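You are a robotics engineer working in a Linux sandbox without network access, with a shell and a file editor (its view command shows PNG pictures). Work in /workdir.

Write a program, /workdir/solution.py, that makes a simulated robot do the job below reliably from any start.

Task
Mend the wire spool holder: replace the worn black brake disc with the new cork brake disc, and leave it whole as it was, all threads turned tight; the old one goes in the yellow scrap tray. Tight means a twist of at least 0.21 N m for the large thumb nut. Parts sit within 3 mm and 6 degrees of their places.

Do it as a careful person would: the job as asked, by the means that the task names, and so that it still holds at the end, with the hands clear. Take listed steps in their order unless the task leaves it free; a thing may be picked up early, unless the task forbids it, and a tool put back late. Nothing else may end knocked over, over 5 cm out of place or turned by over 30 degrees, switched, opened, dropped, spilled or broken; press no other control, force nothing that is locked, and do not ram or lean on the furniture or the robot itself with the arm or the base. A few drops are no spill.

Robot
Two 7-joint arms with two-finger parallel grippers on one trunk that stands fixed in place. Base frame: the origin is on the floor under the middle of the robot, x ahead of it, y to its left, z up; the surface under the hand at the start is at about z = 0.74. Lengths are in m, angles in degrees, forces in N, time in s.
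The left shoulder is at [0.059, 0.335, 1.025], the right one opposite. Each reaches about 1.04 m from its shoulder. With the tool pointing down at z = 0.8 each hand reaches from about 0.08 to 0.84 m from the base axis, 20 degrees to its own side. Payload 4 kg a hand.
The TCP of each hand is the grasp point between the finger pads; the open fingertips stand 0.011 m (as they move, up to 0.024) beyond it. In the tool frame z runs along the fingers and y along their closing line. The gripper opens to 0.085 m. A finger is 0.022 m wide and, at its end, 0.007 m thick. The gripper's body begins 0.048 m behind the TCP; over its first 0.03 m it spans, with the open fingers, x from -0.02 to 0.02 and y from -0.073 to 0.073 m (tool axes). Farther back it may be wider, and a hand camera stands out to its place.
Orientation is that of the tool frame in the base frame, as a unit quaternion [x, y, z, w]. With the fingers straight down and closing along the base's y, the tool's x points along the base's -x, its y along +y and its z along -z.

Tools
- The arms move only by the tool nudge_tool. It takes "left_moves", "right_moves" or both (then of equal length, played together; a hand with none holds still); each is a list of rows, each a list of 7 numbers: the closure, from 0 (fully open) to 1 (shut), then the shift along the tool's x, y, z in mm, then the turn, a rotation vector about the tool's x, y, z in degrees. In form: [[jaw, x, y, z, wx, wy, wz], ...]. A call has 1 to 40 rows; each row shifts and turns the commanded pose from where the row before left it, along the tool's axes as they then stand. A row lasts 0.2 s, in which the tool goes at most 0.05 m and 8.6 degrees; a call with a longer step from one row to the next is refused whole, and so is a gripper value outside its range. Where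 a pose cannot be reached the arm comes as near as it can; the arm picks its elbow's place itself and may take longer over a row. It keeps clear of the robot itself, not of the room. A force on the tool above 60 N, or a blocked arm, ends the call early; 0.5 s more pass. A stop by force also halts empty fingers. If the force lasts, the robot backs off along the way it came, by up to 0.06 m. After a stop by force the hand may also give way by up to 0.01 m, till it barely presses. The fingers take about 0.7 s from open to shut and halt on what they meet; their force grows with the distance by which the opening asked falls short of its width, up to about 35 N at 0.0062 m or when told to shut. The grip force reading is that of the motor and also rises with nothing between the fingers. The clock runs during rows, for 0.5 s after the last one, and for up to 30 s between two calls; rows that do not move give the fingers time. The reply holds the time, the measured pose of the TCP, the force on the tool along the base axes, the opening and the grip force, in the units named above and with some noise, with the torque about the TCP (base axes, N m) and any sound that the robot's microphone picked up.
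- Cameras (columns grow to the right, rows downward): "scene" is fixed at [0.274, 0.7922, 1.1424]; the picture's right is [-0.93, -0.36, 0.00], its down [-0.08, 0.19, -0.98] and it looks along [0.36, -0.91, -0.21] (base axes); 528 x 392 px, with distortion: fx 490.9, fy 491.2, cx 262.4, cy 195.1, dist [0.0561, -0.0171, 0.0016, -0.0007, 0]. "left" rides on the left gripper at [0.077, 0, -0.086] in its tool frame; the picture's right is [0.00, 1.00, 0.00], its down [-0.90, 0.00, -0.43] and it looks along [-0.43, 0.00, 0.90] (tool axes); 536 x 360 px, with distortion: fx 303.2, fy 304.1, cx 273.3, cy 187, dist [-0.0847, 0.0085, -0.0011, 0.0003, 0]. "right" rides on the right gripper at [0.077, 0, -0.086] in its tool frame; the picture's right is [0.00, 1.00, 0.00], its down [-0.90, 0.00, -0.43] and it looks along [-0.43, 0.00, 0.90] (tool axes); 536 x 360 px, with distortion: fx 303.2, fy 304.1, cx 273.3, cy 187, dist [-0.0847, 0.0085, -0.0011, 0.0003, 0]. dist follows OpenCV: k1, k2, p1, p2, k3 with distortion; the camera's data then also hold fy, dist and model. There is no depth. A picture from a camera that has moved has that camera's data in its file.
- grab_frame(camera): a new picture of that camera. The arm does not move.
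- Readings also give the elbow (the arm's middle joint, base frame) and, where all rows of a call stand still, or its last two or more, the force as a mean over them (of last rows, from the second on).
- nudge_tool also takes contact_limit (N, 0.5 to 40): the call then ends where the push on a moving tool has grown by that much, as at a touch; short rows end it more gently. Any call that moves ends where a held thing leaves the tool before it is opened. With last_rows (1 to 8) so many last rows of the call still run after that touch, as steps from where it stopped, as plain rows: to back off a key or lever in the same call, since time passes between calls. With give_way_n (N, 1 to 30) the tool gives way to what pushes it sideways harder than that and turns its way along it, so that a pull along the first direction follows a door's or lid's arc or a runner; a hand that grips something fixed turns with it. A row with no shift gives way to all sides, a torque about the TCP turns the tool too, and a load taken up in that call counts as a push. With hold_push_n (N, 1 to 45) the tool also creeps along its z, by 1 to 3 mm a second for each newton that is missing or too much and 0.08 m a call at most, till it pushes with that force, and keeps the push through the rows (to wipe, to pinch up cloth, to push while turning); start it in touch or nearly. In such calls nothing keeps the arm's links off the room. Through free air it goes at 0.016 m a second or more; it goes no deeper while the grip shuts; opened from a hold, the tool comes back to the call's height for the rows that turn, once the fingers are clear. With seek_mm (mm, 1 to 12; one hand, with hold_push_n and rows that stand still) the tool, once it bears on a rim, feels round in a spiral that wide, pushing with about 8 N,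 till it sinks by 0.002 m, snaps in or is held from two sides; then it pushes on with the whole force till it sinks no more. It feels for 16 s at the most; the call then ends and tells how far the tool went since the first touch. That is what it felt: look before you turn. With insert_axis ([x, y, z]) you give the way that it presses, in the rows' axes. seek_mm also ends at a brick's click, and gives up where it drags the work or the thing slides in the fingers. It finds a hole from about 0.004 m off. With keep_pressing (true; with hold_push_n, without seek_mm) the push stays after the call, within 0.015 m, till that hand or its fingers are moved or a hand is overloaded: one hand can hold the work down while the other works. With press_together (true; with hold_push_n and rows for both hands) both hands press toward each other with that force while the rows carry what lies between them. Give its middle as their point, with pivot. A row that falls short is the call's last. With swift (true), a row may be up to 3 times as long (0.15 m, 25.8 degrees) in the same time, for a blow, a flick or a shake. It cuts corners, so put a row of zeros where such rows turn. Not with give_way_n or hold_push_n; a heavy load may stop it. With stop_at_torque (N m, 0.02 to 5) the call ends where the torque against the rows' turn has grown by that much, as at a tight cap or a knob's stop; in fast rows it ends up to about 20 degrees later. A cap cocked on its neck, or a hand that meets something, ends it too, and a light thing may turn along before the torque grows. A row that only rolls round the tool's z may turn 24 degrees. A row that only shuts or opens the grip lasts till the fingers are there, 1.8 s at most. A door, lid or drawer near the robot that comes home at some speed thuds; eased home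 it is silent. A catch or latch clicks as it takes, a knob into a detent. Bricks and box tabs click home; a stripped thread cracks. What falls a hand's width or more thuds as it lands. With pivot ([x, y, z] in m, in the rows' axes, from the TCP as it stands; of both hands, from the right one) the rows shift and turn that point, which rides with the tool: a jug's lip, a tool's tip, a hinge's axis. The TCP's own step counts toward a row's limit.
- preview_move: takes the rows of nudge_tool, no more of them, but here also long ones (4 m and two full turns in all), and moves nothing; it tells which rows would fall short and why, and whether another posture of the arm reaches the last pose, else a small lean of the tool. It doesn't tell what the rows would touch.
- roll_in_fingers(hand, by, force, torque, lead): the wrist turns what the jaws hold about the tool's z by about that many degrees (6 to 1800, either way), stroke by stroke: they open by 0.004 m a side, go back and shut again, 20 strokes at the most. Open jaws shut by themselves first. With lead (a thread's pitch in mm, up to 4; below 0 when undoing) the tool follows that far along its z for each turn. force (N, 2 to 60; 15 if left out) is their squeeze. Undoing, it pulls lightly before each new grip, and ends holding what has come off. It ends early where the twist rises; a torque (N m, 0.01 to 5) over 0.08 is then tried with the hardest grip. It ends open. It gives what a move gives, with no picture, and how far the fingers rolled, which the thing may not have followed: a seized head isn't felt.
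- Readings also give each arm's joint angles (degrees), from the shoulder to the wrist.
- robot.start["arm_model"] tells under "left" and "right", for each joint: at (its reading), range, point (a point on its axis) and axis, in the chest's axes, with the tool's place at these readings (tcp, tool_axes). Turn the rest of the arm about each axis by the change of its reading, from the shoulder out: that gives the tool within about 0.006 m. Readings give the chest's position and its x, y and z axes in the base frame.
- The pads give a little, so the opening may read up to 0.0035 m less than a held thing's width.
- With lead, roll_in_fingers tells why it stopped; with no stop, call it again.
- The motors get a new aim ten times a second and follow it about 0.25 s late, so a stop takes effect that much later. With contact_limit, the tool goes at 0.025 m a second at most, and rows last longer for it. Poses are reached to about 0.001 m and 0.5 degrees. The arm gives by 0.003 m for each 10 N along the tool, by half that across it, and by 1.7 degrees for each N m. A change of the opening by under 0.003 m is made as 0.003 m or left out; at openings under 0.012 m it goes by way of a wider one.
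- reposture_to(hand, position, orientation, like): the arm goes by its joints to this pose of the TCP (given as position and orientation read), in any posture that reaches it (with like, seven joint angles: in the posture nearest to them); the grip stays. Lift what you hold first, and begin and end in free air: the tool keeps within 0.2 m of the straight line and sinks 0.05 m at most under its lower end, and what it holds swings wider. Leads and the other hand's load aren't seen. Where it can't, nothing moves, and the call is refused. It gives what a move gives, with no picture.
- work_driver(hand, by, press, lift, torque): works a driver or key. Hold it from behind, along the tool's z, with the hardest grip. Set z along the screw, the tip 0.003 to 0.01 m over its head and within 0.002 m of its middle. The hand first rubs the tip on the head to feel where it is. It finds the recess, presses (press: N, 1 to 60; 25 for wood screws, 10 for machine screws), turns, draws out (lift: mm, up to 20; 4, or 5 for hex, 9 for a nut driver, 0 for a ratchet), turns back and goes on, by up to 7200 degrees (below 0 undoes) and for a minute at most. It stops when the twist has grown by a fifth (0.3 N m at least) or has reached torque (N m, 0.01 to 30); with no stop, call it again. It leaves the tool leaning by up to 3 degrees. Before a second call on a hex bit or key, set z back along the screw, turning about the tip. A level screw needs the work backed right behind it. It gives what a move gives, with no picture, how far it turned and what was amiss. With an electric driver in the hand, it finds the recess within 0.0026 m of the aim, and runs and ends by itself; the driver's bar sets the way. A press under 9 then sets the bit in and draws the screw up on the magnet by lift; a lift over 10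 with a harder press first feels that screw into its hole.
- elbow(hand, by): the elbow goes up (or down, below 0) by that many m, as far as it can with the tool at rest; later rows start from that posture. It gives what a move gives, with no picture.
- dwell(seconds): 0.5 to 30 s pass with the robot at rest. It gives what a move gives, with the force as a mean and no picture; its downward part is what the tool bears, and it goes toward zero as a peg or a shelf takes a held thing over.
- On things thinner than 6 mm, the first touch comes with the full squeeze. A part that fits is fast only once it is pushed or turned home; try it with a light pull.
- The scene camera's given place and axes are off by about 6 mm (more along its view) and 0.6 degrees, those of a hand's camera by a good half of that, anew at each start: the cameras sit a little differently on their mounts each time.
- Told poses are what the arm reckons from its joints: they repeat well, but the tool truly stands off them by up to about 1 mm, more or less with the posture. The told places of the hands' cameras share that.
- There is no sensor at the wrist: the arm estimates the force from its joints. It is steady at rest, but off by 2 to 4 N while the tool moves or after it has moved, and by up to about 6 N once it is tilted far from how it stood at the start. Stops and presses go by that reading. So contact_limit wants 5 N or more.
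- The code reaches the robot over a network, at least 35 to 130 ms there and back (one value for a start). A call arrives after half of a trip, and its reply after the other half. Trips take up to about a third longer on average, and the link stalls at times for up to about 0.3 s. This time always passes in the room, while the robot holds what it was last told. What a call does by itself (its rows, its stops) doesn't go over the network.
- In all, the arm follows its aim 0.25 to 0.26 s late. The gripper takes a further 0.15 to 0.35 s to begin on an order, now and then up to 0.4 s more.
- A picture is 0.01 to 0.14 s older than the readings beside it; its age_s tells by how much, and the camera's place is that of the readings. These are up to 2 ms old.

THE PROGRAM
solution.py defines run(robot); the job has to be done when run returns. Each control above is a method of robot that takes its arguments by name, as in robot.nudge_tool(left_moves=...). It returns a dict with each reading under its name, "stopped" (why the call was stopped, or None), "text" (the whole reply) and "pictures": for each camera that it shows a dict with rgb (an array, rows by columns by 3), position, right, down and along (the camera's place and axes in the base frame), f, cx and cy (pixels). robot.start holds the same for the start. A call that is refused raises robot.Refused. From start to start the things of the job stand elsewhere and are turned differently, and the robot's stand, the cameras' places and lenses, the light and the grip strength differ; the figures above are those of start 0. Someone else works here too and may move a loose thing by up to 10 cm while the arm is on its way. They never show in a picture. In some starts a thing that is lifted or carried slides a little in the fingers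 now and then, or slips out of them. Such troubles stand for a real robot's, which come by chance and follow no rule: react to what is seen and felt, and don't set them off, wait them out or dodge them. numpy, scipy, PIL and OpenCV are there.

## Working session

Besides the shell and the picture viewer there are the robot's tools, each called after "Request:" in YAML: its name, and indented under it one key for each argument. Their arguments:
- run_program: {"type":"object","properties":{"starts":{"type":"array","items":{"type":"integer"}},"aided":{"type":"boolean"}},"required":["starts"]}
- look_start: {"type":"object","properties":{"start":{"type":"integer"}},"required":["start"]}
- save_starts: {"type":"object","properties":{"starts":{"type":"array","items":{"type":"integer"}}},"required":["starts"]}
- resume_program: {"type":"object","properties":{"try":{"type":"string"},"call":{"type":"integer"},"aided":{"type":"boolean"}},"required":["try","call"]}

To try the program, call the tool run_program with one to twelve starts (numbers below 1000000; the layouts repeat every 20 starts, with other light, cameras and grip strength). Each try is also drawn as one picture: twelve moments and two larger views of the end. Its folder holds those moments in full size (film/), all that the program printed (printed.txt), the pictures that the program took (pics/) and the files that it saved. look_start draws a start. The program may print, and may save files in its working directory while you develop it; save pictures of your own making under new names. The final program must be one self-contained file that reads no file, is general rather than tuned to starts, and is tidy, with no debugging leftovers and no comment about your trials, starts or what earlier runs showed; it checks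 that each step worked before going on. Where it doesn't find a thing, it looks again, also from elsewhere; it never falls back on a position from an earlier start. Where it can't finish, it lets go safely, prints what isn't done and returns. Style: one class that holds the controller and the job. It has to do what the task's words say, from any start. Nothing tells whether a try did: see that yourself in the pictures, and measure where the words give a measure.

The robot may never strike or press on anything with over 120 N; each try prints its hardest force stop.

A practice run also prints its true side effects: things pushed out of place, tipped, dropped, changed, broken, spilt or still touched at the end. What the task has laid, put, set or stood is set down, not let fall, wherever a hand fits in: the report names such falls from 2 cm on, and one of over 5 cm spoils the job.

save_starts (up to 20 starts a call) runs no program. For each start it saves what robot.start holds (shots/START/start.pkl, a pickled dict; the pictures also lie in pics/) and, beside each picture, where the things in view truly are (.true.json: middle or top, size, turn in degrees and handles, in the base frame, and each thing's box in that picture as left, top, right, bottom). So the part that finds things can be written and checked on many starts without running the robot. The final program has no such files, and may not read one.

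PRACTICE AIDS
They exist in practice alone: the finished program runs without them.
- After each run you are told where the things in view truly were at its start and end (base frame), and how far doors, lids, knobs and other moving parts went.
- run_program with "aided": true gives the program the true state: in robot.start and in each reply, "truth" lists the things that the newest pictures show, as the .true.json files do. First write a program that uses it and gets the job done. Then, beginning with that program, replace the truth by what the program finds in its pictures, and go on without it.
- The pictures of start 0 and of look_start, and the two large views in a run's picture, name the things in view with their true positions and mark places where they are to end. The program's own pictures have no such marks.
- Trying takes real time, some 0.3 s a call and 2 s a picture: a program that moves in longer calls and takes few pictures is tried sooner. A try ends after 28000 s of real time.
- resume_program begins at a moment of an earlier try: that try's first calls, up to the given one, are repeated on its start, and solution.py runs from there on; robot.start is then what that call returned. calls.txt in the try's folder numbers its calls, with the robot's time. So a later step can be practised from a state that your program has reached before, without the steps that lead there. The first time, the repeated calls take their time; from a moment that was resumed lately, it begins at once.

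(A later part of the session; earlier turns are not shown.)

Request:
run_program:
  starts: [1,8,14,16]
  aided: true

```text
start 1: the program ran to its end; ended at 497 s after 358 calls; force stops 0; side effects: none; picture: runs/010_start1/film.png
truly, at the start (base frame, m): spool holder foot middle [0.502, 0.091, 0.831], turned -115.0 degrees; cork brake disc middle [0.455, 0.331, 0.756], turned -7.0 degrees; brass carrier plate middle [0.502, 0.091, 0.8], turned -115.0 degrees; small blue spool middle [0.502, 0.091, 0.831], turned -115.0 degrees; red clamp collar middle [0.502, 0.091, 0.864], turned -115.0 degrees; brake spring middle [0.502, 0.091, 0.882], turned -115.0 degrees; large thumb nut middle [0.502, 0.091, 0.9], turned -115.0 degrees; worn black brake disc middle [0.502, 0.091, 0.792], turned -115.0 degrees; scrap tray top [0.506, -0.109, 0.756], turned -92.0 degrees; spool holder board middle [0.513, 0.081, 0.746], turned -92.0 degrees; yellow scrap tray middle [0.506, -0.109, 0.764], turned -92.0 degrees
truly, at the end (base frame, m): spool holder foot middle [0.502, 0.091, 0.831], turned -115.0 degrees; cork brake disc middle [0.502, 0.09, 0.792], turned -11.0 degrees; brass carrier plate middle [0.503, 0.091, 0.8], turned -115.0 degrees; small blue spool middle [0.503, 0.091, 0.831], turned -115.0 degrees; red clamp collar middle [0.503, 0.091, 0.864], turned -115.0 degrees; brake spring middle [0.503, 0.092, 0.882], turned -114.0 degrees; large thumb nut middle [0.502, 0.091, 0.9], turned -57.0 degrees; worn black brake disc middle [0.507, -0.108, 0.76], turned -25.0 degrees; scrap tray top [0.506, -0.109, 0.756], turned -92.0 degrees; spool holder board middle [0.513, 0.081, 0.746], turned -92.0 degrees; yellow scrap tray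 middle [0.506, -0.109, 0.764], turned -92.0 degrees; spool holder leaflet middle [0.834, 0.067, 0.873], turned -83.0 degrees
strokes 8
tray heading 0.0
cork disc seat err 98.8
plate seat err -0.6
spool seat err -0.3
collar seat err -0.3
spring seat err 0.0
nut seat err 7.3
the twist at the wrist rose to the torque asked for 199.0 [-0.25, -0.04, 0.15] [0.502, 0.091, 0.9] -57.0 -115.0

start 8: the program ran to its end; ended at 119 s after 62 calls; force stops 0; side effects: spool nut is still touched; picture: runs/010_start8/film.png
truly, at the start (base frame, m): spool holder foot middle [0.642, 0.02, 0.831], turned -92.0 degrees; cork brake disc middle [0.759, -0.005, 0.756], turned 34.0 degrees; brass carrier plate middle [0.642, 0.02, 0.8], turned -92.0 degrees; small blue spool middle [0.642, 0.02, 0.831], turned -92.0 degrees; red clamp collar middle [0.642, 0.02, 0.864], turned -92.0 degrees; brake spring middle [0.642, 0.02, 0.882], turned -92.0 degrees; large thumb nut middle [0.642, 0.02, 0.9], turned -92.0 degrees; worn black brake disc middle [0.642, 0.02, 0.792], turned -92.0 degrees; scrap tray top [0.685, -0.134, 0.756], turned -89.0 degrees
truly, at the end (base frame, m): spool holder foot middle [0.641, 0.02, 0.831], turned -92.0 degrees; cork brake disc middle [0.759, -0.005, 0.756], turned 34.0 degrees; brass carrier plate middle [0.641, 0.02, 0.8], turned -92.0 degrees; small blue spool middle [0.641, 0.02, 0.831], turned -92.0 degrees; red clamp collar middle [0.641, 0.02, 0.864], turned -92.0 degrees; brake spring middle [0.641, 0.02, 0.882], turned -92.0 degrees; large thumb nut middle [0.641, 0.02, 0.905], turned -46.0 degrees; worn black brake disc middle [0.641, 0.02, 0.792], turned -92.0 degrees; scrap tray top [0.685, -0.133, 0.756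], turned -89.0 degrees; spool holder board middle [0.682, 0.057, 0.746], turned -89.0 degrees; yellow scrap tray middle [0.685, -0.133, 0.764], turned -89.0 degrees; spool holder leaflet middle [1.001, -0.035, 0.873], turned -99.0 degrees
strokes 6
slid up nut [ 1.2  1.1 -3.2] 0
FAIL missed spring

start 14: the program ran to its end; ended at 271 s after 198 calls; force stops 0; side effects: none; picture: runs/010_start14/film.png
truly, at the start (base frame, m): spool holder foot middle [0.582, 0.161, 0.831], turned -94.0 degrees; cork brake disc middle [0.699, 0.257, 0.756], turned -143.0 degrees; brass carrier plate middle [0.582, 0.161, 0.8], turned -94.0 degrees; small blue spool middle [0.582, 0.161, 0.831], turned -94.0 degrees; red clamp collar middle [0.582, 0.161, 0.864], turned -94.0 degrees; brake spring middle [0.582, 0.161, 0.882], turned -94.0 degrees; large thumb nut middle [0.582, 0.161, 0.9], turned -94.0 degrees; worn black brake disc middle [0.582, 0.161, 0.792], turned -94.0 degrees; scrap tray top [0.765, 0.115, 0.756], turned -50.0 degrees; spool holder board middle [0.647, 0.132, 0.746], turned -91.0 degrees
truly, at the end (base frame, m): spool holder foot middle [0.582, 0.161, 0.831], turned -94.0 degrees; cork brake disc middle [0.582, 0.162, 0.792], turned -164.0 degrees; brass carrier plate middle [0.666, 0.362, 0.756], turned -59.0 degrees; small blue spool middle [0.689, -0.038, 0.778], turned -94.0 degrees; red clamp collar middle [0.539, 0.004, 0.759], turned -64.0 degrees; brake spring middle [0.547, 0.384, 0.763], turned -93.0 degrees; large thumb nut middle [0.575, 0.304, 0.759], turned 145.0 degrees; worn black brake disc middle [0.765, 0.116, 0.76], turned 36.0 degrees; scrap tray top [0.765, 0.115, 0.756], turned -50.0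 degrees; spool holder board middle [0.646, 0.132, 0.746], turned -91.0 degrees; yellow scrap tray middle [0.765, 0.115, 0.764], turned -50.0 degrees
strokes 8
tray heading 40.0
cork disc seat err 0.1
FAIL lost plate

start 16: the program ran to its end; ended at 256 s after 161 calls; force stops 0; side effects: none; picture: runs/010_start16/film.png
truly, at the start (base frame, m): spool holder foot middle [0.509, 0.129, 0.831], turned -91.0 degrees; cork brake disc middle [0.374, 0.105, 0.756], turned -38.0 degrees; brass carrier plate middle [0.509, 0.129, 0.8], turned -91.0 degrees; small blue spool middle [0.509, 0.129, 0.831], turned -91.0 degrees; red clamp collar middle [0.509, 0.129, 0.864], turned -91.0 degrees; brake spring middle [0.509, 0.129, 0.882], turned -91.0 degrees; large thumb nut middle [0.509, 0.129, 0.9], turned -91.0 degrees; worn black brake disc middle [0.509, 0.129, 0.792], turned -91.0 degrees; scrap tray top [0.439, -0.1, 0.756], turned -90.0 degrees; yellow scrap tray middle [0.439, -0.1, 0.764], turned -90.0 degrees; spool holder leaflet middle [0.74, 0.259, 0.873], turned -92.0 degrees; spool holder board middle [0.437, 0.09, 0.746], turned -90.0 degrees
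truly, at the end (base frame, m): spool holder foot middle [0.509, 0.129, 0.831], turned -91.0 degrees; cork brake disc middle [0.374, 0.105, 0.756], turned -38.0 degrees; brass carrier plate middle [0.332, 0.199, 0.756], turned -122.0 degrees; small blue spool middle [0.542, 0.38, 0.778], turned -91.0 degrees; red clamp collar middle [0.452, 0.34, 0.759], turned -91.0 degrees; brake spring middle [0.421, 0.259, 0.763], turned -92.0 degrees; large thumb nut middle [0.512, 0.28, 0.759], turned 145.0 degrees; worn black brake disc middle [0.44, -0.1, 0.76], turned -2.0 degrees; scrap tray top [0.439, -0.1, 0.756], turned -90.0 degrees; yellow scrap tray middle [0.439, -0.1, 0.764], turned -90.0 degrees; spool holder board middle [0.437, 0.09, 0.746], turned -90.0 degrees; spool holder leaflet middle [0.74, 0.259, 0.873], turned -92.0 degrees
strokes 8
tray heading 0.0
FAIL missed cork disc
```

```bash
cd /workdir && grep -n "INHAND" runs/010_start1/log.txt | awk '{$1=""; print}' | tr '\n' ';' | cut -c1-3000; echo; grep -n -A8 "INHAND over cork" runs/010_start1/log.txt | cut -c1-330; echo; grep -A70 "INHAND over nut" runs/010_start1/log.txt | cut -c1-260
```

```text
 INHAND up nut [-0.6 1. -0.3] 0 0.0319; INHAND pre nut [-0.3 0.9 -1. ] 0 0.0319; INHAND closed spring [ 1. -0. -0.] 0 0.0187; INHAND up spring [ 1.2 -0.3 0.4] 0 0.0187; INHAND pre spring [ 0.5 -0.4 -0.1] 0 0.0185; INHAND closed collar [ 0. -0. -0.] 0 0.0376; INHAND up collar [-0.7 -0.3 -0.3] 0 0.0376; INHAND pre collar [-0.9 -0.4 -0.8] 0 0.0376; INHAND closed spool [ 0. 0. -0.] 0 0.0537; INHAND up spool [-0.4 -0.3 0.9] 0 0.0537; INHAND pre spool [-0.4 0.1 -0.2] 0 0.0537; INHAND closed plate [-0. 0. -0.5] 0 0.0537; INHAND up plate [ 0.4 0.2 -0.1] 0 0.0537; INHAND pre plate [ 0.6 0.4 -0.4] 0 0.0537; INHAND closed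 worn disc [-0. 0. 0.] 0 0.0495; INHAND up worn disc [-0. -0.5 0.2] 0 0.0495; INHAND pre worn disc [ 0. 0.1 -0.5] 1 0.0495; INHAND closed cork disc [-0. -1. 0.] 0 0.0495; INHAND stage cork disc [ 0. -0.1 -0.3] 0 0.0495; INHAND over cork disc [ 0.4 -0. -0.5] 0 0.0495; INHAND seat cork disc [ 0.7 -0.4 0.2] 4 0.0495; INHAND closed plate [0. 0. 0.] 0 0.0537; INHAND stage plate [ 0.1 -0.1 1. ] 0 0.0537; INHAND over plate [ 0.2 -0.4 0. ] 0 0.0537; INHAND seat plate [ 0.5 -0.5 0.1] 0 0.0537; INHAND closed spool [-0. 0. -0.] 0 0.0537; INHAND stage spool [-0.2 0.3 -0.2] 0 0.0537; INHAND over spool [-0.2 0.4 0.5] 0 0.0537; INHAND seat spool [0.4 0.3 0.3] 0 0.0537; INHAND closed collar [ 0. -0. -0.] 0 0.0376; INHAND stage collar [ 0.6 -0.4 0.4] 0 0.0376; INHAND over collar [ 0.7 -0.2 -0.2] 0 0.0376; INHAND seat collar [ 1.1 -0.4 0.3] 0 0.0376; INHAND closed spring [-0. -0. -0.] 0 0.0185; INHAND stage spring [-0.2 0.2 0.1] 0 0.0185; INHAND over spring [-0.3 -0.8 0. ] 0 0.0185; INHAND seat spring [ 0.6 -0.4 -0. ] 0 0.0185; INHAND closed nut [-0. -0. 0.] 0 0.0317; INHAND stage nut [ 0.2 -0.6 0.8] 0 0.0317; INHAND over nut [0.1 0.4 0.1] 0 0.0317; INHAND seat nut [ 0.2 0.4 -0.3] 0 0.0317;

156:248.1 INHAND over cork disc [ 0.4 -0.  -0.5] 0 0.0495
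157-249.7 nudge_tool 1 [0.5026, 0.1, 0.9376] F [-1.5, 0.6, -0.4] T [-0.14, -0.13, 0.2] w 0.0495 [-44  68 -80 104  20  37  66] 
158-250.6 nudge_tool 2 [0.502, 0.1005, 0.9377] F [-0.9, 2.5, 0.1] T [-0.34, -0.09, 0.16] w 0.0495 [-44  68 -80 104  20  37  66] 
159-251.6 nudge_tool 2 [0.5018, 0.1007, 0.9368] F [-1.1, 3.0, 1.0] T [-0.28, -0.1, 0.16] w 0.0495 [-44  68 -80 104  20  36  66] 
160-252.6 nudge_tool 2 [0.5027, 0.0999, 0.9365] F [-1.2, 3.2, 0.1] T [-0.36, -0.15, 0.2] w 0.0495 [-44  68 -80 104  20  36  66] 
161-255.1 nudge_tool 34 [0.5024, 0.0996, 0.909] F [-2.0, 2.7, 1.5] T [0.02, -0.19, 0.24] w 0.0495 [-44  70 -77 105  22  34  67] stopped in row 10 (left hand): the force on the tool changed by as much as was asked; the commanded pose now lies on the row's line, as far along as t ('stopped in row 10 (left hand)', "the force on the
162-255.1 INHAND seat cork disc [ 0.7 -0.4  0.2] 4 0.0495
163-256.1 nudge_tool 1 [0.5024, 0.0997, 0.9091] F [-2.1, 2.6, 1.5] T [0.03, -0.2, 0.25] w 0.0625 [-44  70 -77 105  22  34  67]  ('right_mean force', [-2.22, -0.4, -0.11])
164-257.2 nudge_tool 2 [0.5022, 0.0995, 0.9499] F [-2.2, 4.0, 0.2] T [-0.3, -0.21, 0.11] w 0.0625 [-44  67 -81 104  19  38  65] 

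374.3 INHAND over nut [0.1 0.4 0.1] 0 0.0317
375.2 nudge_tool 1 [0.501, 0.0909, 0.9386] F [-1.2, 1.0, 1.2] T [-0.26, -0.25, 0.04] w 0.0317 [ 67  49  77  86 -48  82 -99] 
376.1 nudge_tool 2 [0.503, 0.0911, 0.9402] F [-0.4, 2.7, 0.4] T [-0.38, 0.04, -0.1] w 0.0317 [ 67  49  76  86 -48  82 -99] 
377.1 nudge_tool 2 [0.5024, 0.0917, 0.9398] F [-0.3, 2.4, 0.5] T [-0.33, -0.01, -0.01] w 0.0317 [ 67  49  77  86 -48  82 -99] 
378.9 nudge_tool 8 [0.5022, 0.091, 0.9252] F [1.0, 0.5, 1.3] T [-0.01, 0.06, 0.02] w 0.0317 [ 67  50  76  87 -49  81 -98] stopped in row 6 (left hand): the force on the tool changed by as much as was asked; the commanded pose now lies on the row's line, as far
378.9 INHAND seat nut [ 0.2  0.4 -0.3] 0 0.0317
379.8 nudge_tool 1 [0.5022, 0.091, 0.9252] F [1.1, 0.9, 1.1] T [-0.03, 0.06, 0.04] w 0.0317 [ 67  50  76  87 -49  81 -98] 
384.4 nudge_tool 14 [0.5021, 0.091, 0.9239] F [0.0, 2.5, 0.6] T [-0.31, 0.08, 0.04] w 0.0317 [ -7  53 -73  85  51  79 102] 
385.2 nudge_tool 1 [0.5021, 0.091, 0.9239] F [0.3, 2.4, 0.5] T [-0.32, 0.08, 0.02] w 0.0317 [ -7  53 -73  85  51  79 102] 
386.4 nudge_tool 2 [0.5021, 0.091, 0.9239] F [0.1, 2.8, -0.6] T [-0.35, 0.1, 0.03] w 0.0317 [ -7  52 -73  85  51  79 102] stopped in row 2 (left hand): the force on the tool changed by as much as was asked; the commanded pose now lies on the row's line, as far
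386.4 PULL True
387.2 nudge_tool 1 [0.502, 0.0909, 0.9239] F [-0.6, 1.9, -2.2] T [-0.4, 0.01, -0.01] w 0.0317 [ -7  52 -72  85  51  79 102] 
388.4 nudge_tool 1 [0.502, 0.0909, 0.924] F [-0.5, 1.4, 2.1] T [-0.22, 0.01, 0.02] w 0.0436 [ -7  52 -72  85  51  79 102]  ('right_mean force', [-0.36, 0.17, -1.3])
388.4 NUT {'name': 'large thumb nut', 'centre': [0.502, 0.091, 0.906], 'size': [0.032, 0.032, 0.014], 'yaw': 45.0, 'tilt': 0, 'foot_top_z': [0.899, 0.913]} [0.502, 0.0909, 0.924]
393.3 nudge_tool 14 [0.5017, 0.0916, 0.9243] F [0.6, 1.7, 1.2] T [-0.18, 0.14, -0.07] w 0.0436 [ 67  49  74  88 -47  78 -99] 
394.6 nudge_tool 1 [0.5015, 0.0915, 0.9245] F [0.0, 1.8, 0.5] T [-0.18, 0.18, 0.01] w 0.0319 [ 67  49  74  88 -47  78 -99]  ('right_mean force', [-1.72, 1.18, -1.12])
395.4 nudge_tool 1 [0.5016, 0.0916, 0.9245] F [-0.9, 0.9, 2.9] T [0.17, -0.12, 0.01] w 0.0317 [ 67  49  74  88 -48  78 -99] 
400.0 nudge_tool 14 [0.5012, 0.0907, 0.9228] F [-1.9, -1.1, 1.6] T [0.02, 0.26, 0.12] w 0.0317 [ -9  57 -80  85  56  83  99] 
400.8 nudge_tool 1 [0.5012, 0.0906, 0.9227] F [-1.0, -0.9, 0.5] T [-0.35, 0.31, 0.03] w 0.0317 [ -8  57 -80  85  56  84  99] 
402.2 nudge_tool 2 [0.5012, 0.0906, 0.9227] F [0.2, 0.2, 0.6] T [-0.28, 0.13, -0.12] w 0.0317 [ -8  57 -79  85  56  84  99] stopped in row 2 (left hand): the force on the tool changed by as much as was asked; the commanded pose now lies on the row's line, as f
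402.2 PULL True
403.0 nudge_tool 1 [0.5011, 0.0906, 0.9226] F [-1.2, -1.1, -0.1] T [-0.13, 0.31, -0.09] w 0.0317 [ -8  57 -79  85  56  83  99] 
404.1 nudge_tool 1 [0.5018, 0.0915, 0.9239] F [2.0, 2.5, 0.6] T [-0.26, 0.4, -0.06] w 0.0436 [ -8  57 -79  85  56  84  99]  ('right_mean force', [-1.15, 0.53, -0.71])
404.1 NUT {'name': 'large thumb nut', 'centre': [0.502, 0.091, 0.905], 'size': [0.032, 0.032, 0.014], 'yaw': 124.0, 'tilt': 0, 'foot_top_z': [0.898, 0.912]} [0.5018, 0.0915, 0.9239]
408.9 nudge_tool 14 [0.5015, 0.0909, 0.9231] F [0.3, 0.8, 1.4] T [-0.05, 0.13, -0.01] w 0.0436 [ 69  55  84  88 -55  86 -94] 
410.6 nudge_tool 1 [0.5018, 0.0911, 0.9233] F [0.7, 0.8, 1.5] T [0.01, 0.02, 0.03] w 0.0308 [ 69  55  84  88 -55  86 -94]  ('right_mean force', [-0.38, 0.52, -1.61])
411.4 nudge_tool 1 [0.5018, 0.0911, 0.9233] F [0.7, 0.9, 1.4] T [-0.01, 0.0, 0.04] w 0.0308 [ 69  55  84  88 -55  86 -94] 
415.9 nudge_tool 14 [0.5015, 0.0908, 0.9219] F [-1.3, -2.1, 2.0] T [0.21, 0.29, 0.03] w 0.0308 [ -8  57 -79  85  56  84  99] 
416.7 nudge_tool 1 [0.5016, 0.0908, 0.9219] F [-0.9, -2.2, 0.7] T [0.17, 0.26, 0.02] w 0.0308 [ -8  57 -79  85  56  84  99] 
417.9 nudge_tool 1 [0.5016, 0.0913, 0.9224] F [2.0, 0.1, -0.6] T [0.08, 0.28, 0.03] w 0.044 [ -8  57 -79  85  56  84  98]  ('right_mean force', [-0.96, 0.27, -1.64])
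417.9 NUT {'name': 'large thumb nut', 'centre': [0.502, 0.091, 0.904], 'size': [0.032, 0.032, 0.014], 'yaw': -156.0, 'tilt': 0, 'foot_top_z': [0.897, 0.911]} [0.5016, 0.0913, 0.9224]
422.6 nudge_tool 14 [0.5021, 0.0914, 0.9216] F [1.2, 1.4, 1.5] T [-0.11, 0.12, 0.02] w 0.044 [ 69  55  84  88 -55  85 -94] 
424.3 nudge_tool 1 [0.5016, 0.0912, 0.9219] F [-1.3, 1.3, 1.6] T [-0.15, 0.1, -0.01] w 0.0317 [ 69  55  84  88 -55  85 -94]  ('right_mean force', [0.08, 0.87, -0.51])
425.1 nudge_tool 1 [0.5017, 0.0913, 0.9218] F [-0.1, 1.3, 0.8] T [-0.03, -0.03, -0.04] w 0.0317 [ 69  55  83  88 -55  85 -94] 
429.6 nudge_tool 14 [0.5017, 0.091, 0.9204] F [-2.5, -0.4, 2.3] T [-0.03, 0.11, 0.05] w 0.0317 [ -8  57 -80  85  57  84  98] 
430.4 nudge_tool 1 [0.5016, 0.0909, 0.9204] F [-2.6, 0.3, 2.0] T [-0.31, 0.28, 0.03] w 0.0317 [ -8  57 -80  85  57  84  98] 
432.4 nudge_tool 1 [0.5017, 0.091, 0.9205] F [0.1, 1.7, 0.8] T [-0.18, -0.02, 0.14] w 0.0436 [ -8  57 -80  85  57  83  98]  ('right_mean force', [-0.95, -0.01, -1.09])
432.4 NUT {'name': 'large thumb nut', 'centre': [0.502, 0.091, 0.903], 'size': [0.032, 0.032, 0.014], 'yaw': -76.0, 'tilt': 0, 'foot_top_z': [0.896, 0.91]} [0.5017, 0.091, 0.9205]
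437.1 nudge_tool 14 [0.5025, 0.0912, 0.9209] F [0.7, 2.0, 2.0] T [-0.2, 0.02, -0.12] w 0.0436 [ 69  55  83  88 -55  85 -94] 
438.3 nudge_tool 1 [0.502, 0.0909, 0.921] F [2.3, -1.8, 2.2] T [-0.02, 0.33, -0.13] w 0.0317 [ 69  55  83  88 -55  85 -94]  ('right_mean force', [-1.8, 0.77, -0.15])
439.0 nudge_tool 1 [0.5021, 0.091, 0.9209] F [0.4, -1.0, 4.3] T [0.12, 0.14, -0.1] w 0.0317 [ 68  55  83  88 -55  85 -94] 
443.7 nudge_tool 14 [0.502, 0.0909, 0.9195] F [-1.4, 2.6, 4.2] T [-0.18, -0.1, -0.01] w 0.0317 [ -7  52 -72  85  50  78 102] 
444.5 nudge_tool 1 [0.5019, 0.0909, 0.9195] F [-0.8, 2.9, 2.7] T [-0.4, -0.1, 0.05] w 0.0317 [ -7  52 -72  85  50  78 102] 
445.6 nudge_tool 1 [0.502, 0.0907, 0.9195] F [0.3, 1.6, 0.8] T [-0.19, -0.05, 0.03] w 0.0436 [ -7  52 -71  85  50  79 102]  ('right_mean force', [-1.48, 0.0, 0.24])
445.6 NUT {'name': 'large thumb nut', 'centre': [0.502, 0.091, 0.902], 'size': [0.032, 0.032, 0.014], 'yaw': 3.0, 'tilt': 0, 'foot_top_z': [0.895, 0.909]} [0.502, 0.0907, 0.9195]
450.4 nudge_tool 14 [0.5018, 0.0906, 0.9192] F [0.7, 2.2, 2.7] T [-0.41, 0.02, 0.01] w 0.0436 [ 68  53  80  88 -52  82 -96] 
452.1 nudge_tool 1 [0.5019, 0.0908, 0.9193] F [0.9, 2.2, 3.1] T [-0.39, 0.03, -0.02] w 0.0308 [ 68  53  79  88 -52  82 -96]  ('right_mean force', [-0.06, 0.91, -0.31])
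452.9 nudge_tool 1 [0.5019, 0.0909, 0.9193] F [0.5, 2.4, 2.7] T [-0.36, -0.05, -0.02] w 0.0308 [ 68  53  79  88 -52  82 -96] 
457.5 nudge_tool 14 [0.502, 0.0909, 0.9181] F [-2.3, 0.7, 3.7] T [-0.09, -0.02, 0.06] w 0.0308 [ -7  54 -73  85  52  79 101] 
458.3 nudge_tool 1 [0.502, 0.0909, 0.9181] F [-1.1, 0.3, 1.4] T [-0.04, 0.0, 0.02] w 0.0308 [ -7  54 -73  85  52  79 101] 
459.5 nudge_tool 1 [0.5022, 0.0912, 0.9181] F [-0.8, 0.9, 1.0] T [-0.1, -0.02, 0.06] w 0.044 [ -7  54 -73  85  52  79 101]  ('right_mean force', [-0.65, 0.58, -1.8])
459.5 NUT {'name': 'large thumb nut', 'centre': [0.502, 0.091, 0.901], 'size': [0.032, 0.032, 0.014], 'yaw': 84.0, 'tilt': 0, 'foot_top_z': [0.894, 0.908]} [0.5022, 0.0912, 0.9181]
464.4 nudge_tool 14 [0.5024, 0.0913, 0.918] F [-0.1, 0.2, 0.9] T [-0.02, -0.05, 0.23] w 0.044 [ 67  50  74  88 -48  78 -99] 
466.1 nudge_tool 1 [0.5019, 0.0913, 0.9181] F [-1.5, 0.0, 2.3] T [-0.07, 0.11, 0.2] w 0.0317 [ 67  50  74  88 -48  78 -99]  ('right_mean force', [-0.86, 1.12, -0.71])
466.8 nudge_tool 1 [0.5018, 0.0915, 0.9183] F [-0.6, -0.5, 3.6] T [0.17, 0.01, 0.09] w 0.0317 [ 67  49  74  89 -49  78 -98] 
471.4 nudge_tool 14 [0.5016, 0.0912, 0.917] F [-2.7, -0.3, 2.6] T [-0.12, 0.15, 0.08] w 0.0317 [ -9  58 -80  85  57  84  98] 
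472.2 nudge_tool 1 [0.5016, 0.0912, 0.917] F [-2.1, -1.5, 1.3] T [-0.14, 0.23, 0.05] w 0.0317 [ -8  58 -80  86  57  84  98] 
473.4 nudge_tool 1 [0.5019, 0.0915, 0.9167] F [-0.3, 0.9, -0.3] T [-0.17, 0.05, -0.02] w 0.0436 [ -8  58 -80  85  57  84  98]  ('right_mean force', [-0.05, 1.08, -0.12])
473.4 NUT {'name': 'large thumb nut', 'centre': [0.502, 0.091, 0.901], 'size': [0.032, 0.032, 0.014], 'yaw': 165.0, 'tilt': 0, 'foot_top_z': [0.894, 0.908]} [0.5019, 0.0915, 0.9167]
476.6 nudge_tool 9 [0.502, 0.0909, 0.9169] F [-2.0, 1.8, 0.9] T [-0.04, -0.27, -0.1] w 0.0436 [ 59  40  54  88 -34  68   0] 
496.0 roll_in_fingers 0 [0.5028, 0.0911, 0.9164] F [0.6, 1.4, 1.8] T [-0.25, -0.04, 0.15] w 0.046 [ 17  34 -18  86  12  61 126] the twist at the wrist rose to the torque asked for ('right_mean force', [-0.13, -0.55, 0.64]) ('fingers rolled', 199.0) ('strokes',
496.0 clock: 496.0
left_position: [0.5028, 0.0911, 0.9164]
left_orientation: [-0.138, 0.99, 0.001, 0.004]
left_force: [0.6, 1.4, 1.8]
left_mean force: [0.43, 1.25, 1.69]
left_wrist_torque: [-0.25, -0.04, 0.15]
left_gripper_width: 0.046
left_gripper_force: 0.1
left_joint angles: [17.1, 34.2, -18.4, 86.1, 12.1, 61.3, 125.8]
left_elbow: [0.286, 0.2669, 1.3739]
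```

```bash
cd /workdir && sed -n 18,60p runs/010_start8/log.txt | cut -c1-260; echo; tail -22 runs/010_start14/log.txt | cut -c1-420; echo; tail -14 runs/010_start16/log.txt | cut -c1-300
```

```text
40.2 nudge_tool 1 [0.642, 0.0202, 0.9191] F [1.1, -2.3, 1.0] T [0.03, 0.24, -0.09] w 0.032 [ 14  63 -56  40  48  91 124]  ('right_mean force', [0.67, 2.06, -0.01])
45.4 nudge_tool 14 [0.6419, 0.0192, 0.92] F [-3.4, -1.7, 0.9] T [-0.33, -0.05, -0.14] w 0.032 [  42   60   50   42  -41   90 -122] 
46.6 nudge_tool 1 [0.642, 0.0208, 0.9211] F [-3.3, 0.4, 0.4] T [-0.07, -0.38, -0.05] w 0.044 [  43   59   50   43  -41   90 -122]  ('right_mean force', [0.77, 1.9, 0.26])
52.0 nudge_tool 14 [0.6415, 0.0213, 0.9211] F [-1.1, -0.4, 0.0] T [0.0, -0.03, -0.15] w 0.044 [ 14  63 -54  40  46  91 125] 
53.9 nudge_tool 1 [0.642, 0.0203, 0.9207] F [-1.3, 0.2, 0.3] T [-0.2, 0.13, -0.07] w 0.0317 [ 14  63 -54  39  46  91 125]  ('right_mean force', [1.25, 1.83, 0.47])
59.2 nudge_tool 14 [0.6417, 0.0191, 0.9214] F [0.4, -3.1, -0.1] T [-0.23, 0.43, -0.17] w 0.0317 [  44   61   57   42  -48   92 -120] 
60.4 nudge_tool 1 [0.642, 0.0207, 0.9226] F [1.1, 0.9, 0.2] T [0.0, 0.34, -0.03] w 0.044 [  44   61   57   43  -47   92 -120]  ('right_mean force', [1.13, 1.62, 0.51])
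65.7 nudge_tool 14 [0.6415, 0.021, 0.9223] F [-0.4, -0.4, 1.8] T [0.15, 0.09, -0.12] w 0.044 [ 14  63 -54  40  47  91 124] 
67.6 nudge_tool 1 [0.6416, 0.0202, 0.9224] F [0.0, -1.4, 2.2] T [-0.03, 0.06, -0.1] w 0.0312 [ 14  63 -54  40  46  91 124]  ('right_mean force', [0.44, 0.69, 1.26])
72.9 nudge_tool 14 [0.6418, 0.0194, 0.923] F [-1.4, -6.0, 1.8] T [0.28, 0.1, -0.14] w 0.0307 [  43   60   53   42  -44   91 -122] 
73.9 nudge_tool 1 [0.6418, 0.0202, 0.9234] F [1.8, -0.3, 1.4] T [0.14, 0.32, -0.07] w 0.0445 [  43   60   53   42  -44   91 -121]  ('right_mean force', [0.6, 0.72, 1.12])
79.2 nudge_tool 14 [0.6418, 0.021, 0.9232] F [-1.0, 0.7, 0.7] T [-0.13, -0.14, -0.04] w 0.0445 [ 14  63 -54  40  47  91 124] 
81.1 nudge_tool 1 [0.6417, 0.0201, 0.9234] F [1.6, -1.8, -0.2] T [-0.18, 0.21, -0.15] w 0.032 [ 14  63 -54  40  47  91 124]  ('right_mean force', [0.52, 0.75, 1.11])
86.4 nudge_tool 14 [0.6418, 0.0195, 0.9242] F [-1.2, -1.1, -0.6] T [-0.42, 0.24, -0.35] w 0.032 [  43   60   53   41  -44   92 -122] 
87.6 nudge_tool 1 [0.6418, 0.0207, 0.9246] F [2.1, 1.8, -0.6] T [-0.25, 0.48, -0.03] w 0.044 [  43   60   53   42  -44   92 -121]  ('right_mean force', [0.56, 0.89, 0.99])
92.9 nudge_tool 14 [0.6415, 0.0206, 0.9247] F [-0.7, 1.1, 0.6] T [-0.19, -0.11, -0.1] w 0.044 [ 14  63 -56  40  48  92 124] 
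94.6 nudge_tool 1 [0.6415, 0.0202, 0.9254] F [-1.4, -0.5, 0.0] T [-0.23, -0.32, -0.09] w 0.0317 [ 14  63 -56  40  48  92 124]  ('right_mean force', [1.08, 0.37, 0.07])
99.9 nudge_tool 14 [0.6418, 0.0196, 0.9259] F [-2.0, -2.7, -1.0] T [-0.12, -0.1, -0.12] w 0.0317 [  42   59   50   42  -41   91 -122] 
100.9 nudge_tool 2 [0.6418, 0.0196, 0.9259] F [-0.9, -3.3, -6.3] T [-0.16, -0.19, -0.12] w 0.0317 [  42   59   50   42  -41   91 -122] 
101.9 nudge_tool 2 [0.6418, 0.0194, 0.9261] F [5.0, -4.0, -16.5] T [-0.3, -0.1, -0.17] w 0.0317 [  42   60   50   40  -41   92 -123] 
105.9 nudge_tool 10 [0.6413, 0.019, 0.9283] F [6.1, -4.8, -16.2] T [-0.39, 0.14, -0.2] w 0.0307 [ 16  61 -46  37  39  91  48] 
105.9 INHAND up nut [ 1.2  1.1 -3.2] 0 0.0307
107.5 nudge_tool 1 [0.6416, 0.019, 0.929] F [0.6, -1.5, -1.0] T [-0.23, -0.27, -0.11] w 0.0307 [ 17  62 -45  35  37  93  49] stopped in row 1 (left hand): the arm was blocked; the commanded pose is now the measured one ('stops so far', 1) ('stopped in row 1 (l
107.5 INHAND pre nut [-0.7  0.3 -0.7] 0 0.0307
108.8 nudge_tool 7 [0.6409, 0.0192, 0.9286] F [-1.5, -0.5, 0.3] T [-0.11, -0.09, -0.13] w 0.0307 [ 16  61 -45  39  38  90  48] stopped in row 3 (left hand): the force on the tool changed by as much as was asked; the commanded pose now lies on the row's line, a
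110.1 nudge_tool 1 [0.6394, 0.0193, 0.9288] F [-0.2, -0.5, 0.1] T [0.11, 0.12, -0.21] w 0.0445 [ 16  60 -45  39  37  89  48]  ('right_mean force', [0.45, 0.44, 0.33]) ('stops so far', 1)
111.1 nudge_tool 2 [0.6393, 0.0187, 0.9782] F [-0.1, -1.5, 0.2] T [0.09, 0.02, -0.01] w 0.044 [ 18  59 -44  31  37  97  50]  ('stops so far', 1)
111.1 PUT nut [0.6051 0.1647 0.759 ] {'name': 'large thumb nut', 'centre': [0.641, 0.02, 0.905], 'size': [0.032, 0.032, 0.014], 'yaw': -45.0, 'tilt': 0, 'foot_top_z': [0.898, 0.912]}
113.5 nudge_tool 8 [0.6403, 0.0307, 0.9509] F [-0.7, -1.4, 6.0] T [0.87, 0.06, -0.21] w 0.032 [-24  70 -74  72  16  50  69]  ('stops so far', 1)
114.6 nudge_tool 2 [0.6404, 0.0311, 0.8954] F [-1.6, -0.8, 6.3] T [0.78, -0.03, 0.06] w 0.0323 [-24  75 -72  74  18  46  72]  ('stops so far', 1)
115.6 nudge_tool 2 [0.642, 0.0311, 0.8969] F [-2.2, -1.4, 5.1] T [0.6, 0.03, 0.03] w 0.0323 [-24  75 -72  74  17  46  72]  ('stops so far', 1)
116.6 nudge_tool 2 [0.642, 0.0312, 0.8947] F [-2.5, -1.6, 6.4] T [0.81, -0.14, 0.16] w 0.0323 [-24  75 -72  74  18  46  72]  ('stops so far', 1)
117.6 nudge_tool 2 [0.6422, 0.0319, 0.8962] F [-1.0, 2.2, 5.3] T [0.46, 0.08, -0.13] w 0.0323 [-24  75 -72  74  17  46  72]  ('stops so far', 1)
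118.8 nudge_tool 1 [0.6416, 0.032, 0.8963] F [-4.9, 1.4, 5.6] T [0.59, -0.04, 0.03] w 0.0304 [-24  75 -72  74  17  47  72]  ('right_mean force', [0.62, -0.12, 0.31]) ('stops so far', 1)

244.6 nudge_tool 2 [0.5825, 0.17, 0.9371] F [0.7, 1.0, -0.7] T [-0.19, 0.04, 0.03] w 0.0483 [ -5  45   9  87 118 -79 -47] 
245.6 nudge_tool 2 [0.5816, 0.1692, 0.9368] F [1.5, 1.2, -0.9] T [-0.16, 0.14, 0.03] w 0.0483 [ -5  45   9  88 118 -78 -47] 
246.6 nudge_tool 2 [0.5824, 0.1701, 0.9368] F [1.3, 2.0, -0.6] T [-0.23, 0.15, 0.05] w 0.0483 [ -5  45   9  87 118 -79 -47] 
254.2 nudge_tool 34 [0.5822, 0.1704, 0.8098] F [-1.1, 0.0, 0.6] T [-0.17, -0.18, 0.25] w 0.0483 [ -6  58   7  89 114 -71 -34] stopped in row 34 (left hand): the force on the tool changed by as much as was asked; the commanded pose now lies on the row's line, as far along as t ('stopped in row 34 (left hand)', "the force on the tool changed by as much as was asked; the commanded pose now lies on the row's line, as far
254.2 INHAND seat cork disc [-0.2  0.4 -0.1] 0 0.0483
255.4 nudge_tool 1 [0.5823, 0.1708, 0.8095] F [-0.8, 1.1, -0.9] T [-0.24, -0.08, 0.22] w 0.0621 [ -6  58   7  89 114 -71 -34]  ('right_mean force', [-0.23, -0.78, -1.8])
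256.7 nudge_tool 4 [0.5819, 0.1703, 0.9497] F [0.8, 3.1, -1.8] T [-0.4, -0.03, -0.1] w 0.0621 [ -5  44   9  87 119 -79 -48] 
258.8 nudge_tool 7 [0.663, 0.3714, 0.8234] F [0.7, 1.7, -2.3] T [-0.35, 0.12, -0.16] w 0.0659 [-22  62  13  75 112 -78 -43] 
259.6 nudge_tool 1 [0.6628, 0.3709, 0.8141] F [-0.2, 0.9, -1.7] T [-0.39, 0.06, 0.21] w 0.0659 [-22  62  13  75 111 -77 -42] 
260.7 dwell 0 [0.6627, 0.3708, 0.814] F [-0.2, 0.8, -1.7] T [-0.41, 0.05, 0.23] w 0.0659 [-22  62  13  76 111 -77 -42]  ('right_mean force', [-0.01, -0.66, -1.25])
261.7 nudge_tool 2 [0.6628, 0.3709, 0.7728] F [-0.4, 2.0, -2.3] T [-0.21, -0.04, 0.07] w 0.0659 [-22  67  12  74 110 -76 -39] 
262.6 nudge_tool 2 [0.6634, 0.3699, 0.7729] F [-0.4, 2.6, -0.9] T [-0.18, 0.05, 0.05] w 0.0659 [-22  67  12  74 110 -75 -39] 
264.6 nudge_tool 1 [0.6633, 0.37, 0.7728] F [-0.5, 2.6, -0.6] T [-0.15, 0.05, 0.05] w 0.0537 [-22  67  12  74 110 -75 -39]  ('right_mean force', [-0.02, -0.69, -1.28])
264.6 INHAND closed plate [-0.  0.  0.] 0 0.0537
265.8 nudge_tool 2 [0.6632, 0.3698, 0.8237] F [-0.1, 3.2, -1.2] T [-0.29, 0.03, 0.0] w 0.0351 [-22  61  13  76 112 -78 -43] stopped in row 2 (left hand): the held thing left the tool; the commanded pose is now the measured one ('stopped in row 2 (left hand)', 'the held thing left the tool; the commanded pose is now the measured one')
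265.8 INHAND stage plate [  0.2   0.2 -50.9] 0 0.0351
267.4 dwell 0 [0.6632, 0.3698, 0.8235] F [-0.8, 2.1, -1.4] T [-0.18, -0.03, 0.06] w 0.0 [-22  61  13  76 112 -78 -43]  ('right_mean force', [-0.21, -0.75, -1.04])
267.4 LOST {'name': 'brass carrier plate', 'centre': [0.666, 0.362, 0.756], 'size': [0.054, 0.054, 0.009], 'yaw': -59.0, 'tilt': 0, 'foot_top_z': [0.752, 0.761]}
269.1 dwell 0 [0.6632, 0.3699, 0.8236] F [-0.8, 2.1, -1.6] T [-0.2, -0.05, 0.05] w 0.0 [-22  61  13  76 112 -78 -43]  ('right_mean force', [-0.21, -0.76, -1.03])
269.1 LOST {'name': 'brass carrier plate', 'centre': [0.666, 0.362, 0.756], 'size': [0.054, 0.054, 0.009], 'yaw': -59.0, 'tilt': 0, 'foot_top_z': [0.752, 0.761]}
270.9 dwell 0 [0.6632, 0.3698, 0.8236] F [-0.8, 2.2, -1.5] T [-0.2, -0.04, 0.06] w 0.0 [-22  61  13  76 112 -78 -43]  ('right_mean force', [-0.19, -0.77, -1.02])
270.9 LOST {'name': 'brass carrier plate', 'centre': [0.666, 0.362, 0.756], 'size': [0.054, 0.054, 0.009], 'yaw': -59.0, 'tilt': 0, 'foot_top_z': [0.752, 0.761]}

235.9 INHAND closed worn disc [-0.  0.  0.] 0 0.05
238.0 nudge_tool 7 [0.5079, 0.1385, 0.946] F [1.7, 0.3, 0.9] T [0.0, -0.05, -0.05] w 0.05 [-48  81 -96 102  43  51  48] 
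238.0 INHAND up worn disc [ 0.  -0.2  0.6] 0 0.05
243.6 nudge_tool 12 [0.4295, -0.0999, 0.9462] F [0.2, -0.6, 1.9] T [0.05, 0.26, -0.07] w 0.05 [ 64  37 -16 105 -99 -63  47] 
244.9 nudge_tool 4 [0.4297, -0.1001, 0.7942] F [-1.5, -1.9, 2.0] T [0.07, 0.28, 0.28] w 0.05 [ 67  55 -11 106 -85 -60  24] 
244.9 INHAND pre worn disc [ 0.   0.1 -0.6] 0 0.05
247.0 nudge_tool 7 [0.4301, -0.0997, 0.7793] F [0.2, -0.7, 3.3] T [0.03, 0.52, 0.19] w 0.05 [ 68  57 -10 106 -84 -60  22] stopped in row 7 (left hand): the force on the tool changed by as much as was asked; the commanded pose now lies on the row's line, as far along as th ('stopped in row 7 (left ha
248.1 nudge_tool 1 [0.4301, -0.0997, 0.7792] F [0.5, -0.8, 2.3] T [0.02, 0.54, 0.18] w 0.0616 [ 68  57 -10 106 -84 -60  22]  ('right_mean force', [0.42, -1.2, -0.52])
249.8 nudge_tool 2 [0.4293, -0.1008, 0.8282] F [-1.8, -0.6, 1.0] T [0.01, 0.16, 0.15] w 0.0616 [ 67  51 -12 107 -88 -60  28] 
249.8 PUT worn disc [ 0.439 -0.1    0.76 ] {'name': 'worn black brake disc', 'centre': [0.44, -0.1, 0.76], 'size': [0.05, 0.05, 0.008], 'yaw': -2.0, 'tilt': 0, 'foot_top_z': [0.756, 0.764]}
252.1 nudge_tool 14 [0.4079, -0.0144, 0.823] F [0.6, -1.7, 2.5] T [0.29, 0.3, 0.18] w 0.0616 [ 26  54 -32 145 -20 -75  24]  ('left hand out of reach, approached as far as the arm can', 'row 6 (row 6: joint 4 at its end (1 is at the shoulder); short by 0.006 m and 3.0 degrees)')
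253.2 dwell 0 [0.408, -0.0143, 0.8229] F [0.1, -0.6, 2.0] T [0.17, 0.21, 0.13] w 0.0616 [ 26  55 -32 145 -20 -76  24]  ('right_mean force', [0.64, -1.47, 1.36])
254.2 nudge_tool 4 [0.408, -0.0125, 0.8222] F [-0.1, -0.7, 3.6] T [0.25, 0.35, 0.1] w 0.0616 [ 21  58 -40 145 -21 -78  31]  ('left hand out of reach, approached as far as the arm can', 'row 1 (row 1: joint 4 at its end (1 is at the shoulder); short by 0.034 m and 0.0 degrees)')
256.1 nudge_tool 1 [0.4081, -0.0127, 0.8222] F [-0.3, 0.0, 2.7] T [0.09, 0.21, -0.01] w 0.0 [ 21  58 -39 145 -21 -78  31]  ('right_mean force', [0.58, -1.19, 0.05])
```

```bash
cd /workdir && ls runs/010_start1 | tr '\n' ' '; cat > dev/pm.py <<'E'
import sys, pickle, numpy as np, cv2, os
out, cols, scale = sys.argv[1], int(sys.argv[2]), float(sys.argv[3])
ims=[]
for f in sys.argv[4:]:
    im=np.ascontiguousarray(pickle.load(open(f,'rb'))['pic']['rgb'][...,::-1])
    im=cv2.resize(im,(int(536*scale),int(360*scale)),interpolation=cv2.INTER_AREA if scale<1 else cv2.INTER_CUBIC)
    cv2.putText(im,os.path.basename(f)[:-4],(4,14),0,.45,(255,255,255),1); ims.append(im)
while len(ims)%cols: ims.append(ims[0]*0)
cv2.imwrite(out,np.vstack([np.hstack(ims[i:i+cols]) for i in range(0,len(ims),cols)]))
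E
cd runs/010_start1; python3 ../../dev/pm.py ../../v/m0.png 3 1 p00[1235678]*.pkl p009* p010* p011* p012* p013*
```

```text
calls.txt film film.png log.txt p001_o0.pkl p002_o1.pkl p003_o2.pkl p004_o3.pkl p005_c1.pkl p006_c2.pkl p007_c3.pkl p008_c4.pkl p009_nut.pkl p010_off.pkl p011_up_nut.pkl p012_pre_nut.pkl p013_put_nut.pkl p014_above_spring.pkl p015_closed_spring.pkl p016_up_spring.pkl p017_pre_spring.pkl p018_put_spring.pkl p019_above_collar.pkl p020_closed_collar.pkl p021_up_collar.pkl p022_pre_collar.pkl p023_put_collar.pkl p024_above_spool.pkl p025_closed_spool.pkl p026_up_spool.pkl p027_pre_spool.pkl p028_put_spool.pkl p029_above_plate.pkl p030_closed_plate.pkl p031_up_plate.pkl p032_pre_plate.pkl p033_put_plate.pkl p034_above_worn.pkl p035_closed_worn.pkl p036_up_worn.pkl p037_pre_worn.pkl p038_put_worn.pkl p039_hover_cork.pkl p040_hover2_cork.pkl p041_open_cork.pkl p042_closed_cork.pkl p043_stage_cork.pkl p044_over_cork.pkl p045_seat_cork.pkl p046_on_cork.pkl p047_hover_plate.pkl p048_hover2_plate.pkl p049_open_plate.pkl p050_closed_plate.pkl p051_stage_plate.pkl p052_over_plate.pkl p053_seat_plate.pkl p054_on_plate.pkl p055_hover_spool.pkl p056_hover2_spool.pkl p057_open_spool.pkl p058_closed_spool.pkl p059_stage_spool.pkl p060_over_spool.pkl p061_seat_spool.pkl p062_on_spool.pkl p063_hover_collar.pkl p064_hover2_collar.pkl p065_open_collar.pkl p066_closed_collar.pkl p067_stage_collar.pkl p068_over_collar.pkl p069_seat_collar.pkl p070_on_collar.pkl p071_hover_spring.pkl p072_hover2_spring.pkl p073_open_spring.pkl p074_closed_spring.pkl p075_stage_spring.pkl p076_over_spring.pkl p077_seat_spring.pkl p078_on_spring.pkl p079_hover_nut.pkl p080_hover2_nut.pkl p081_open_nut.pkl p082_closed_nut.pkl p083_stage_nut.pkl p084_over_nut.pkl p085_seat_nut.pkl p086_screw.pkl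 p087_screw.pkl p088_screw.pkl p089_screw.pkl p090_screw.pkl p091_screw.pkl p092_screw.pkl p093_tight.pkl pics printed.txt solution.py 
```

View /workdir/v/m0.png

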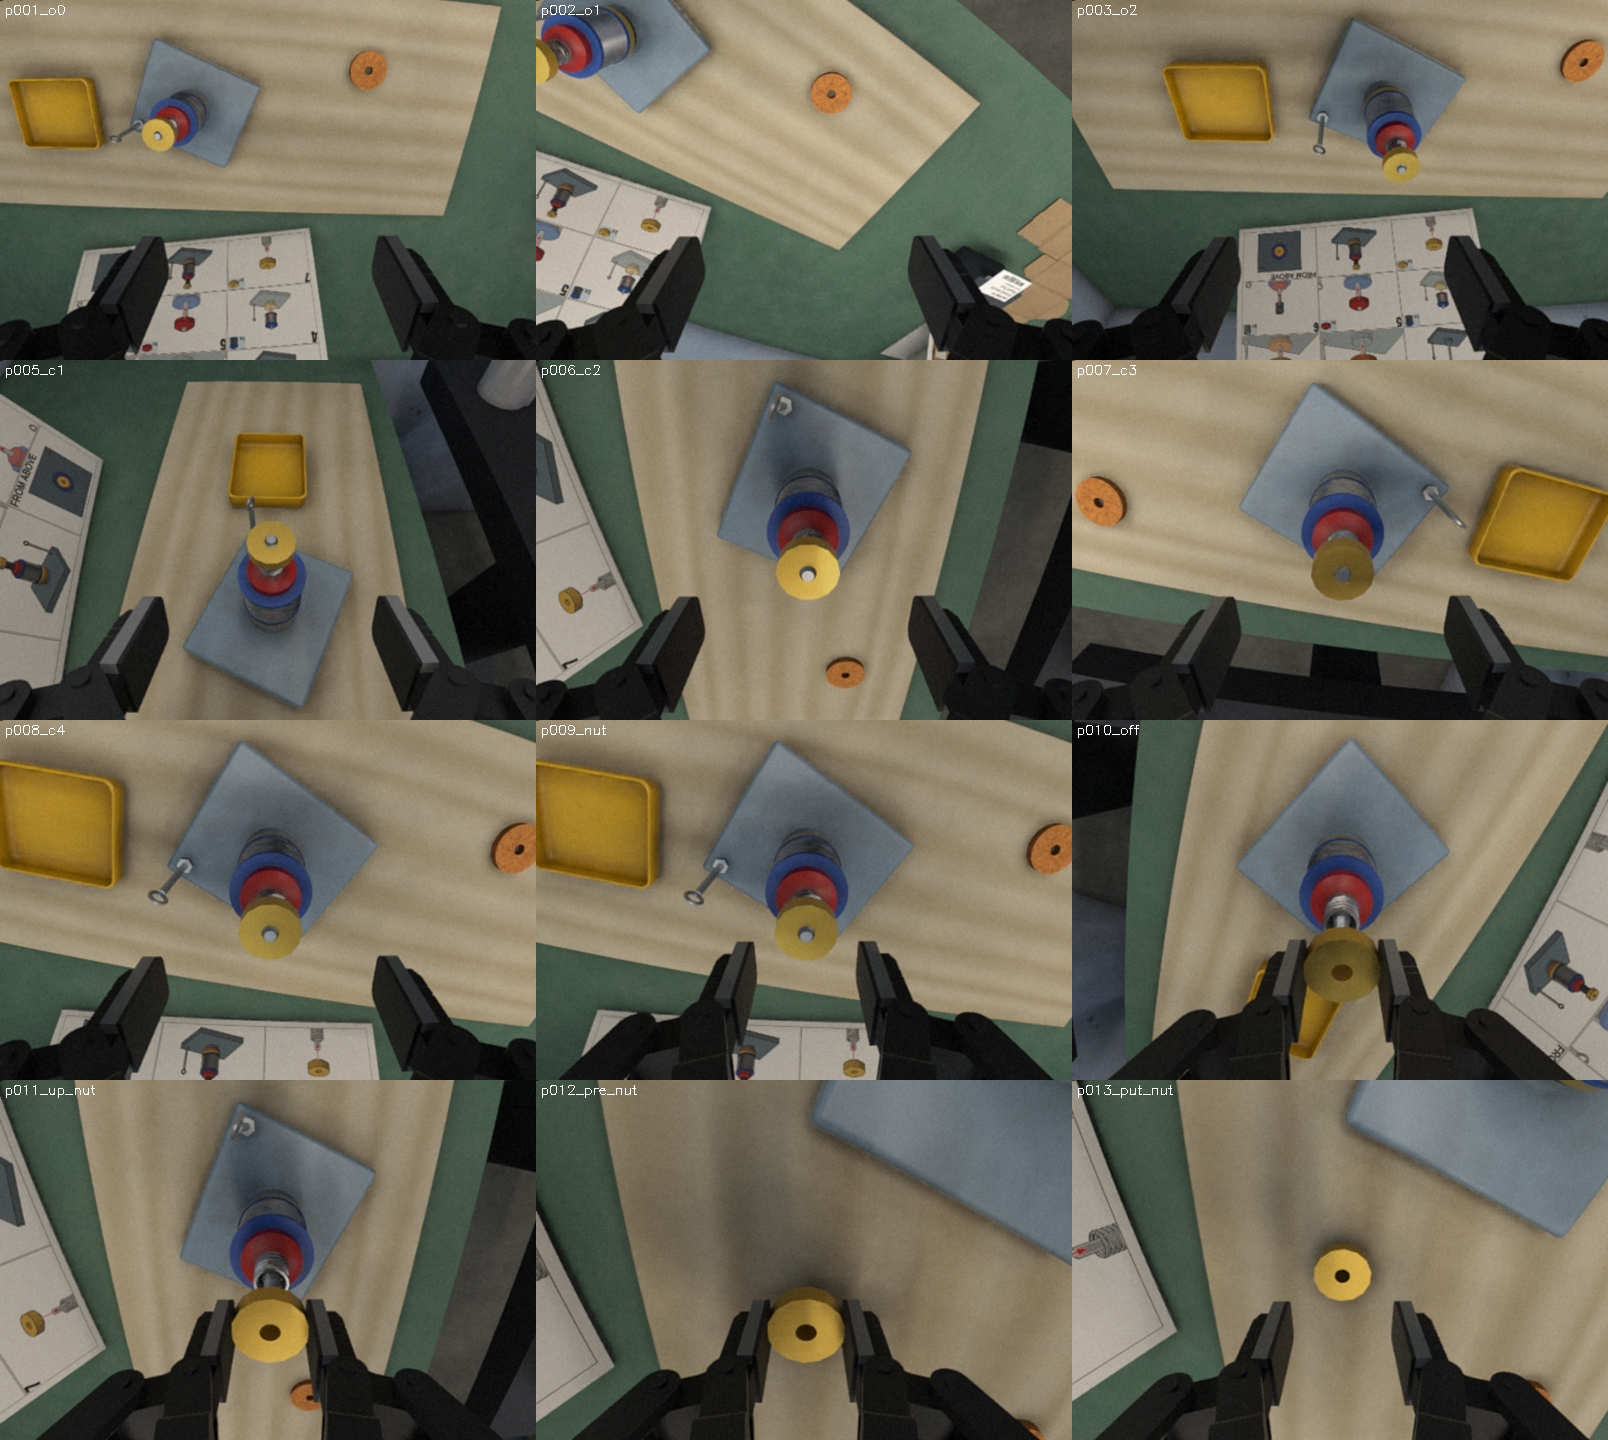

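```bash
cd /workdir/runs/010_start1; python3 ../../dev/pm.py ../../v/m0.png 4 0.8 p014* p016* p018* p019* p021* p023* p024* p026* p028* p029* p031* p033* p034* p036* p037* p038*; python3 ../../dev/pm.py ../../v/m1.png 4 0.8 p041* p043* p044* p045* p046* p051* p052* p055* p059* p060* p067* p068* p075* p076* p083* p084*
```

```text
(no output)
```

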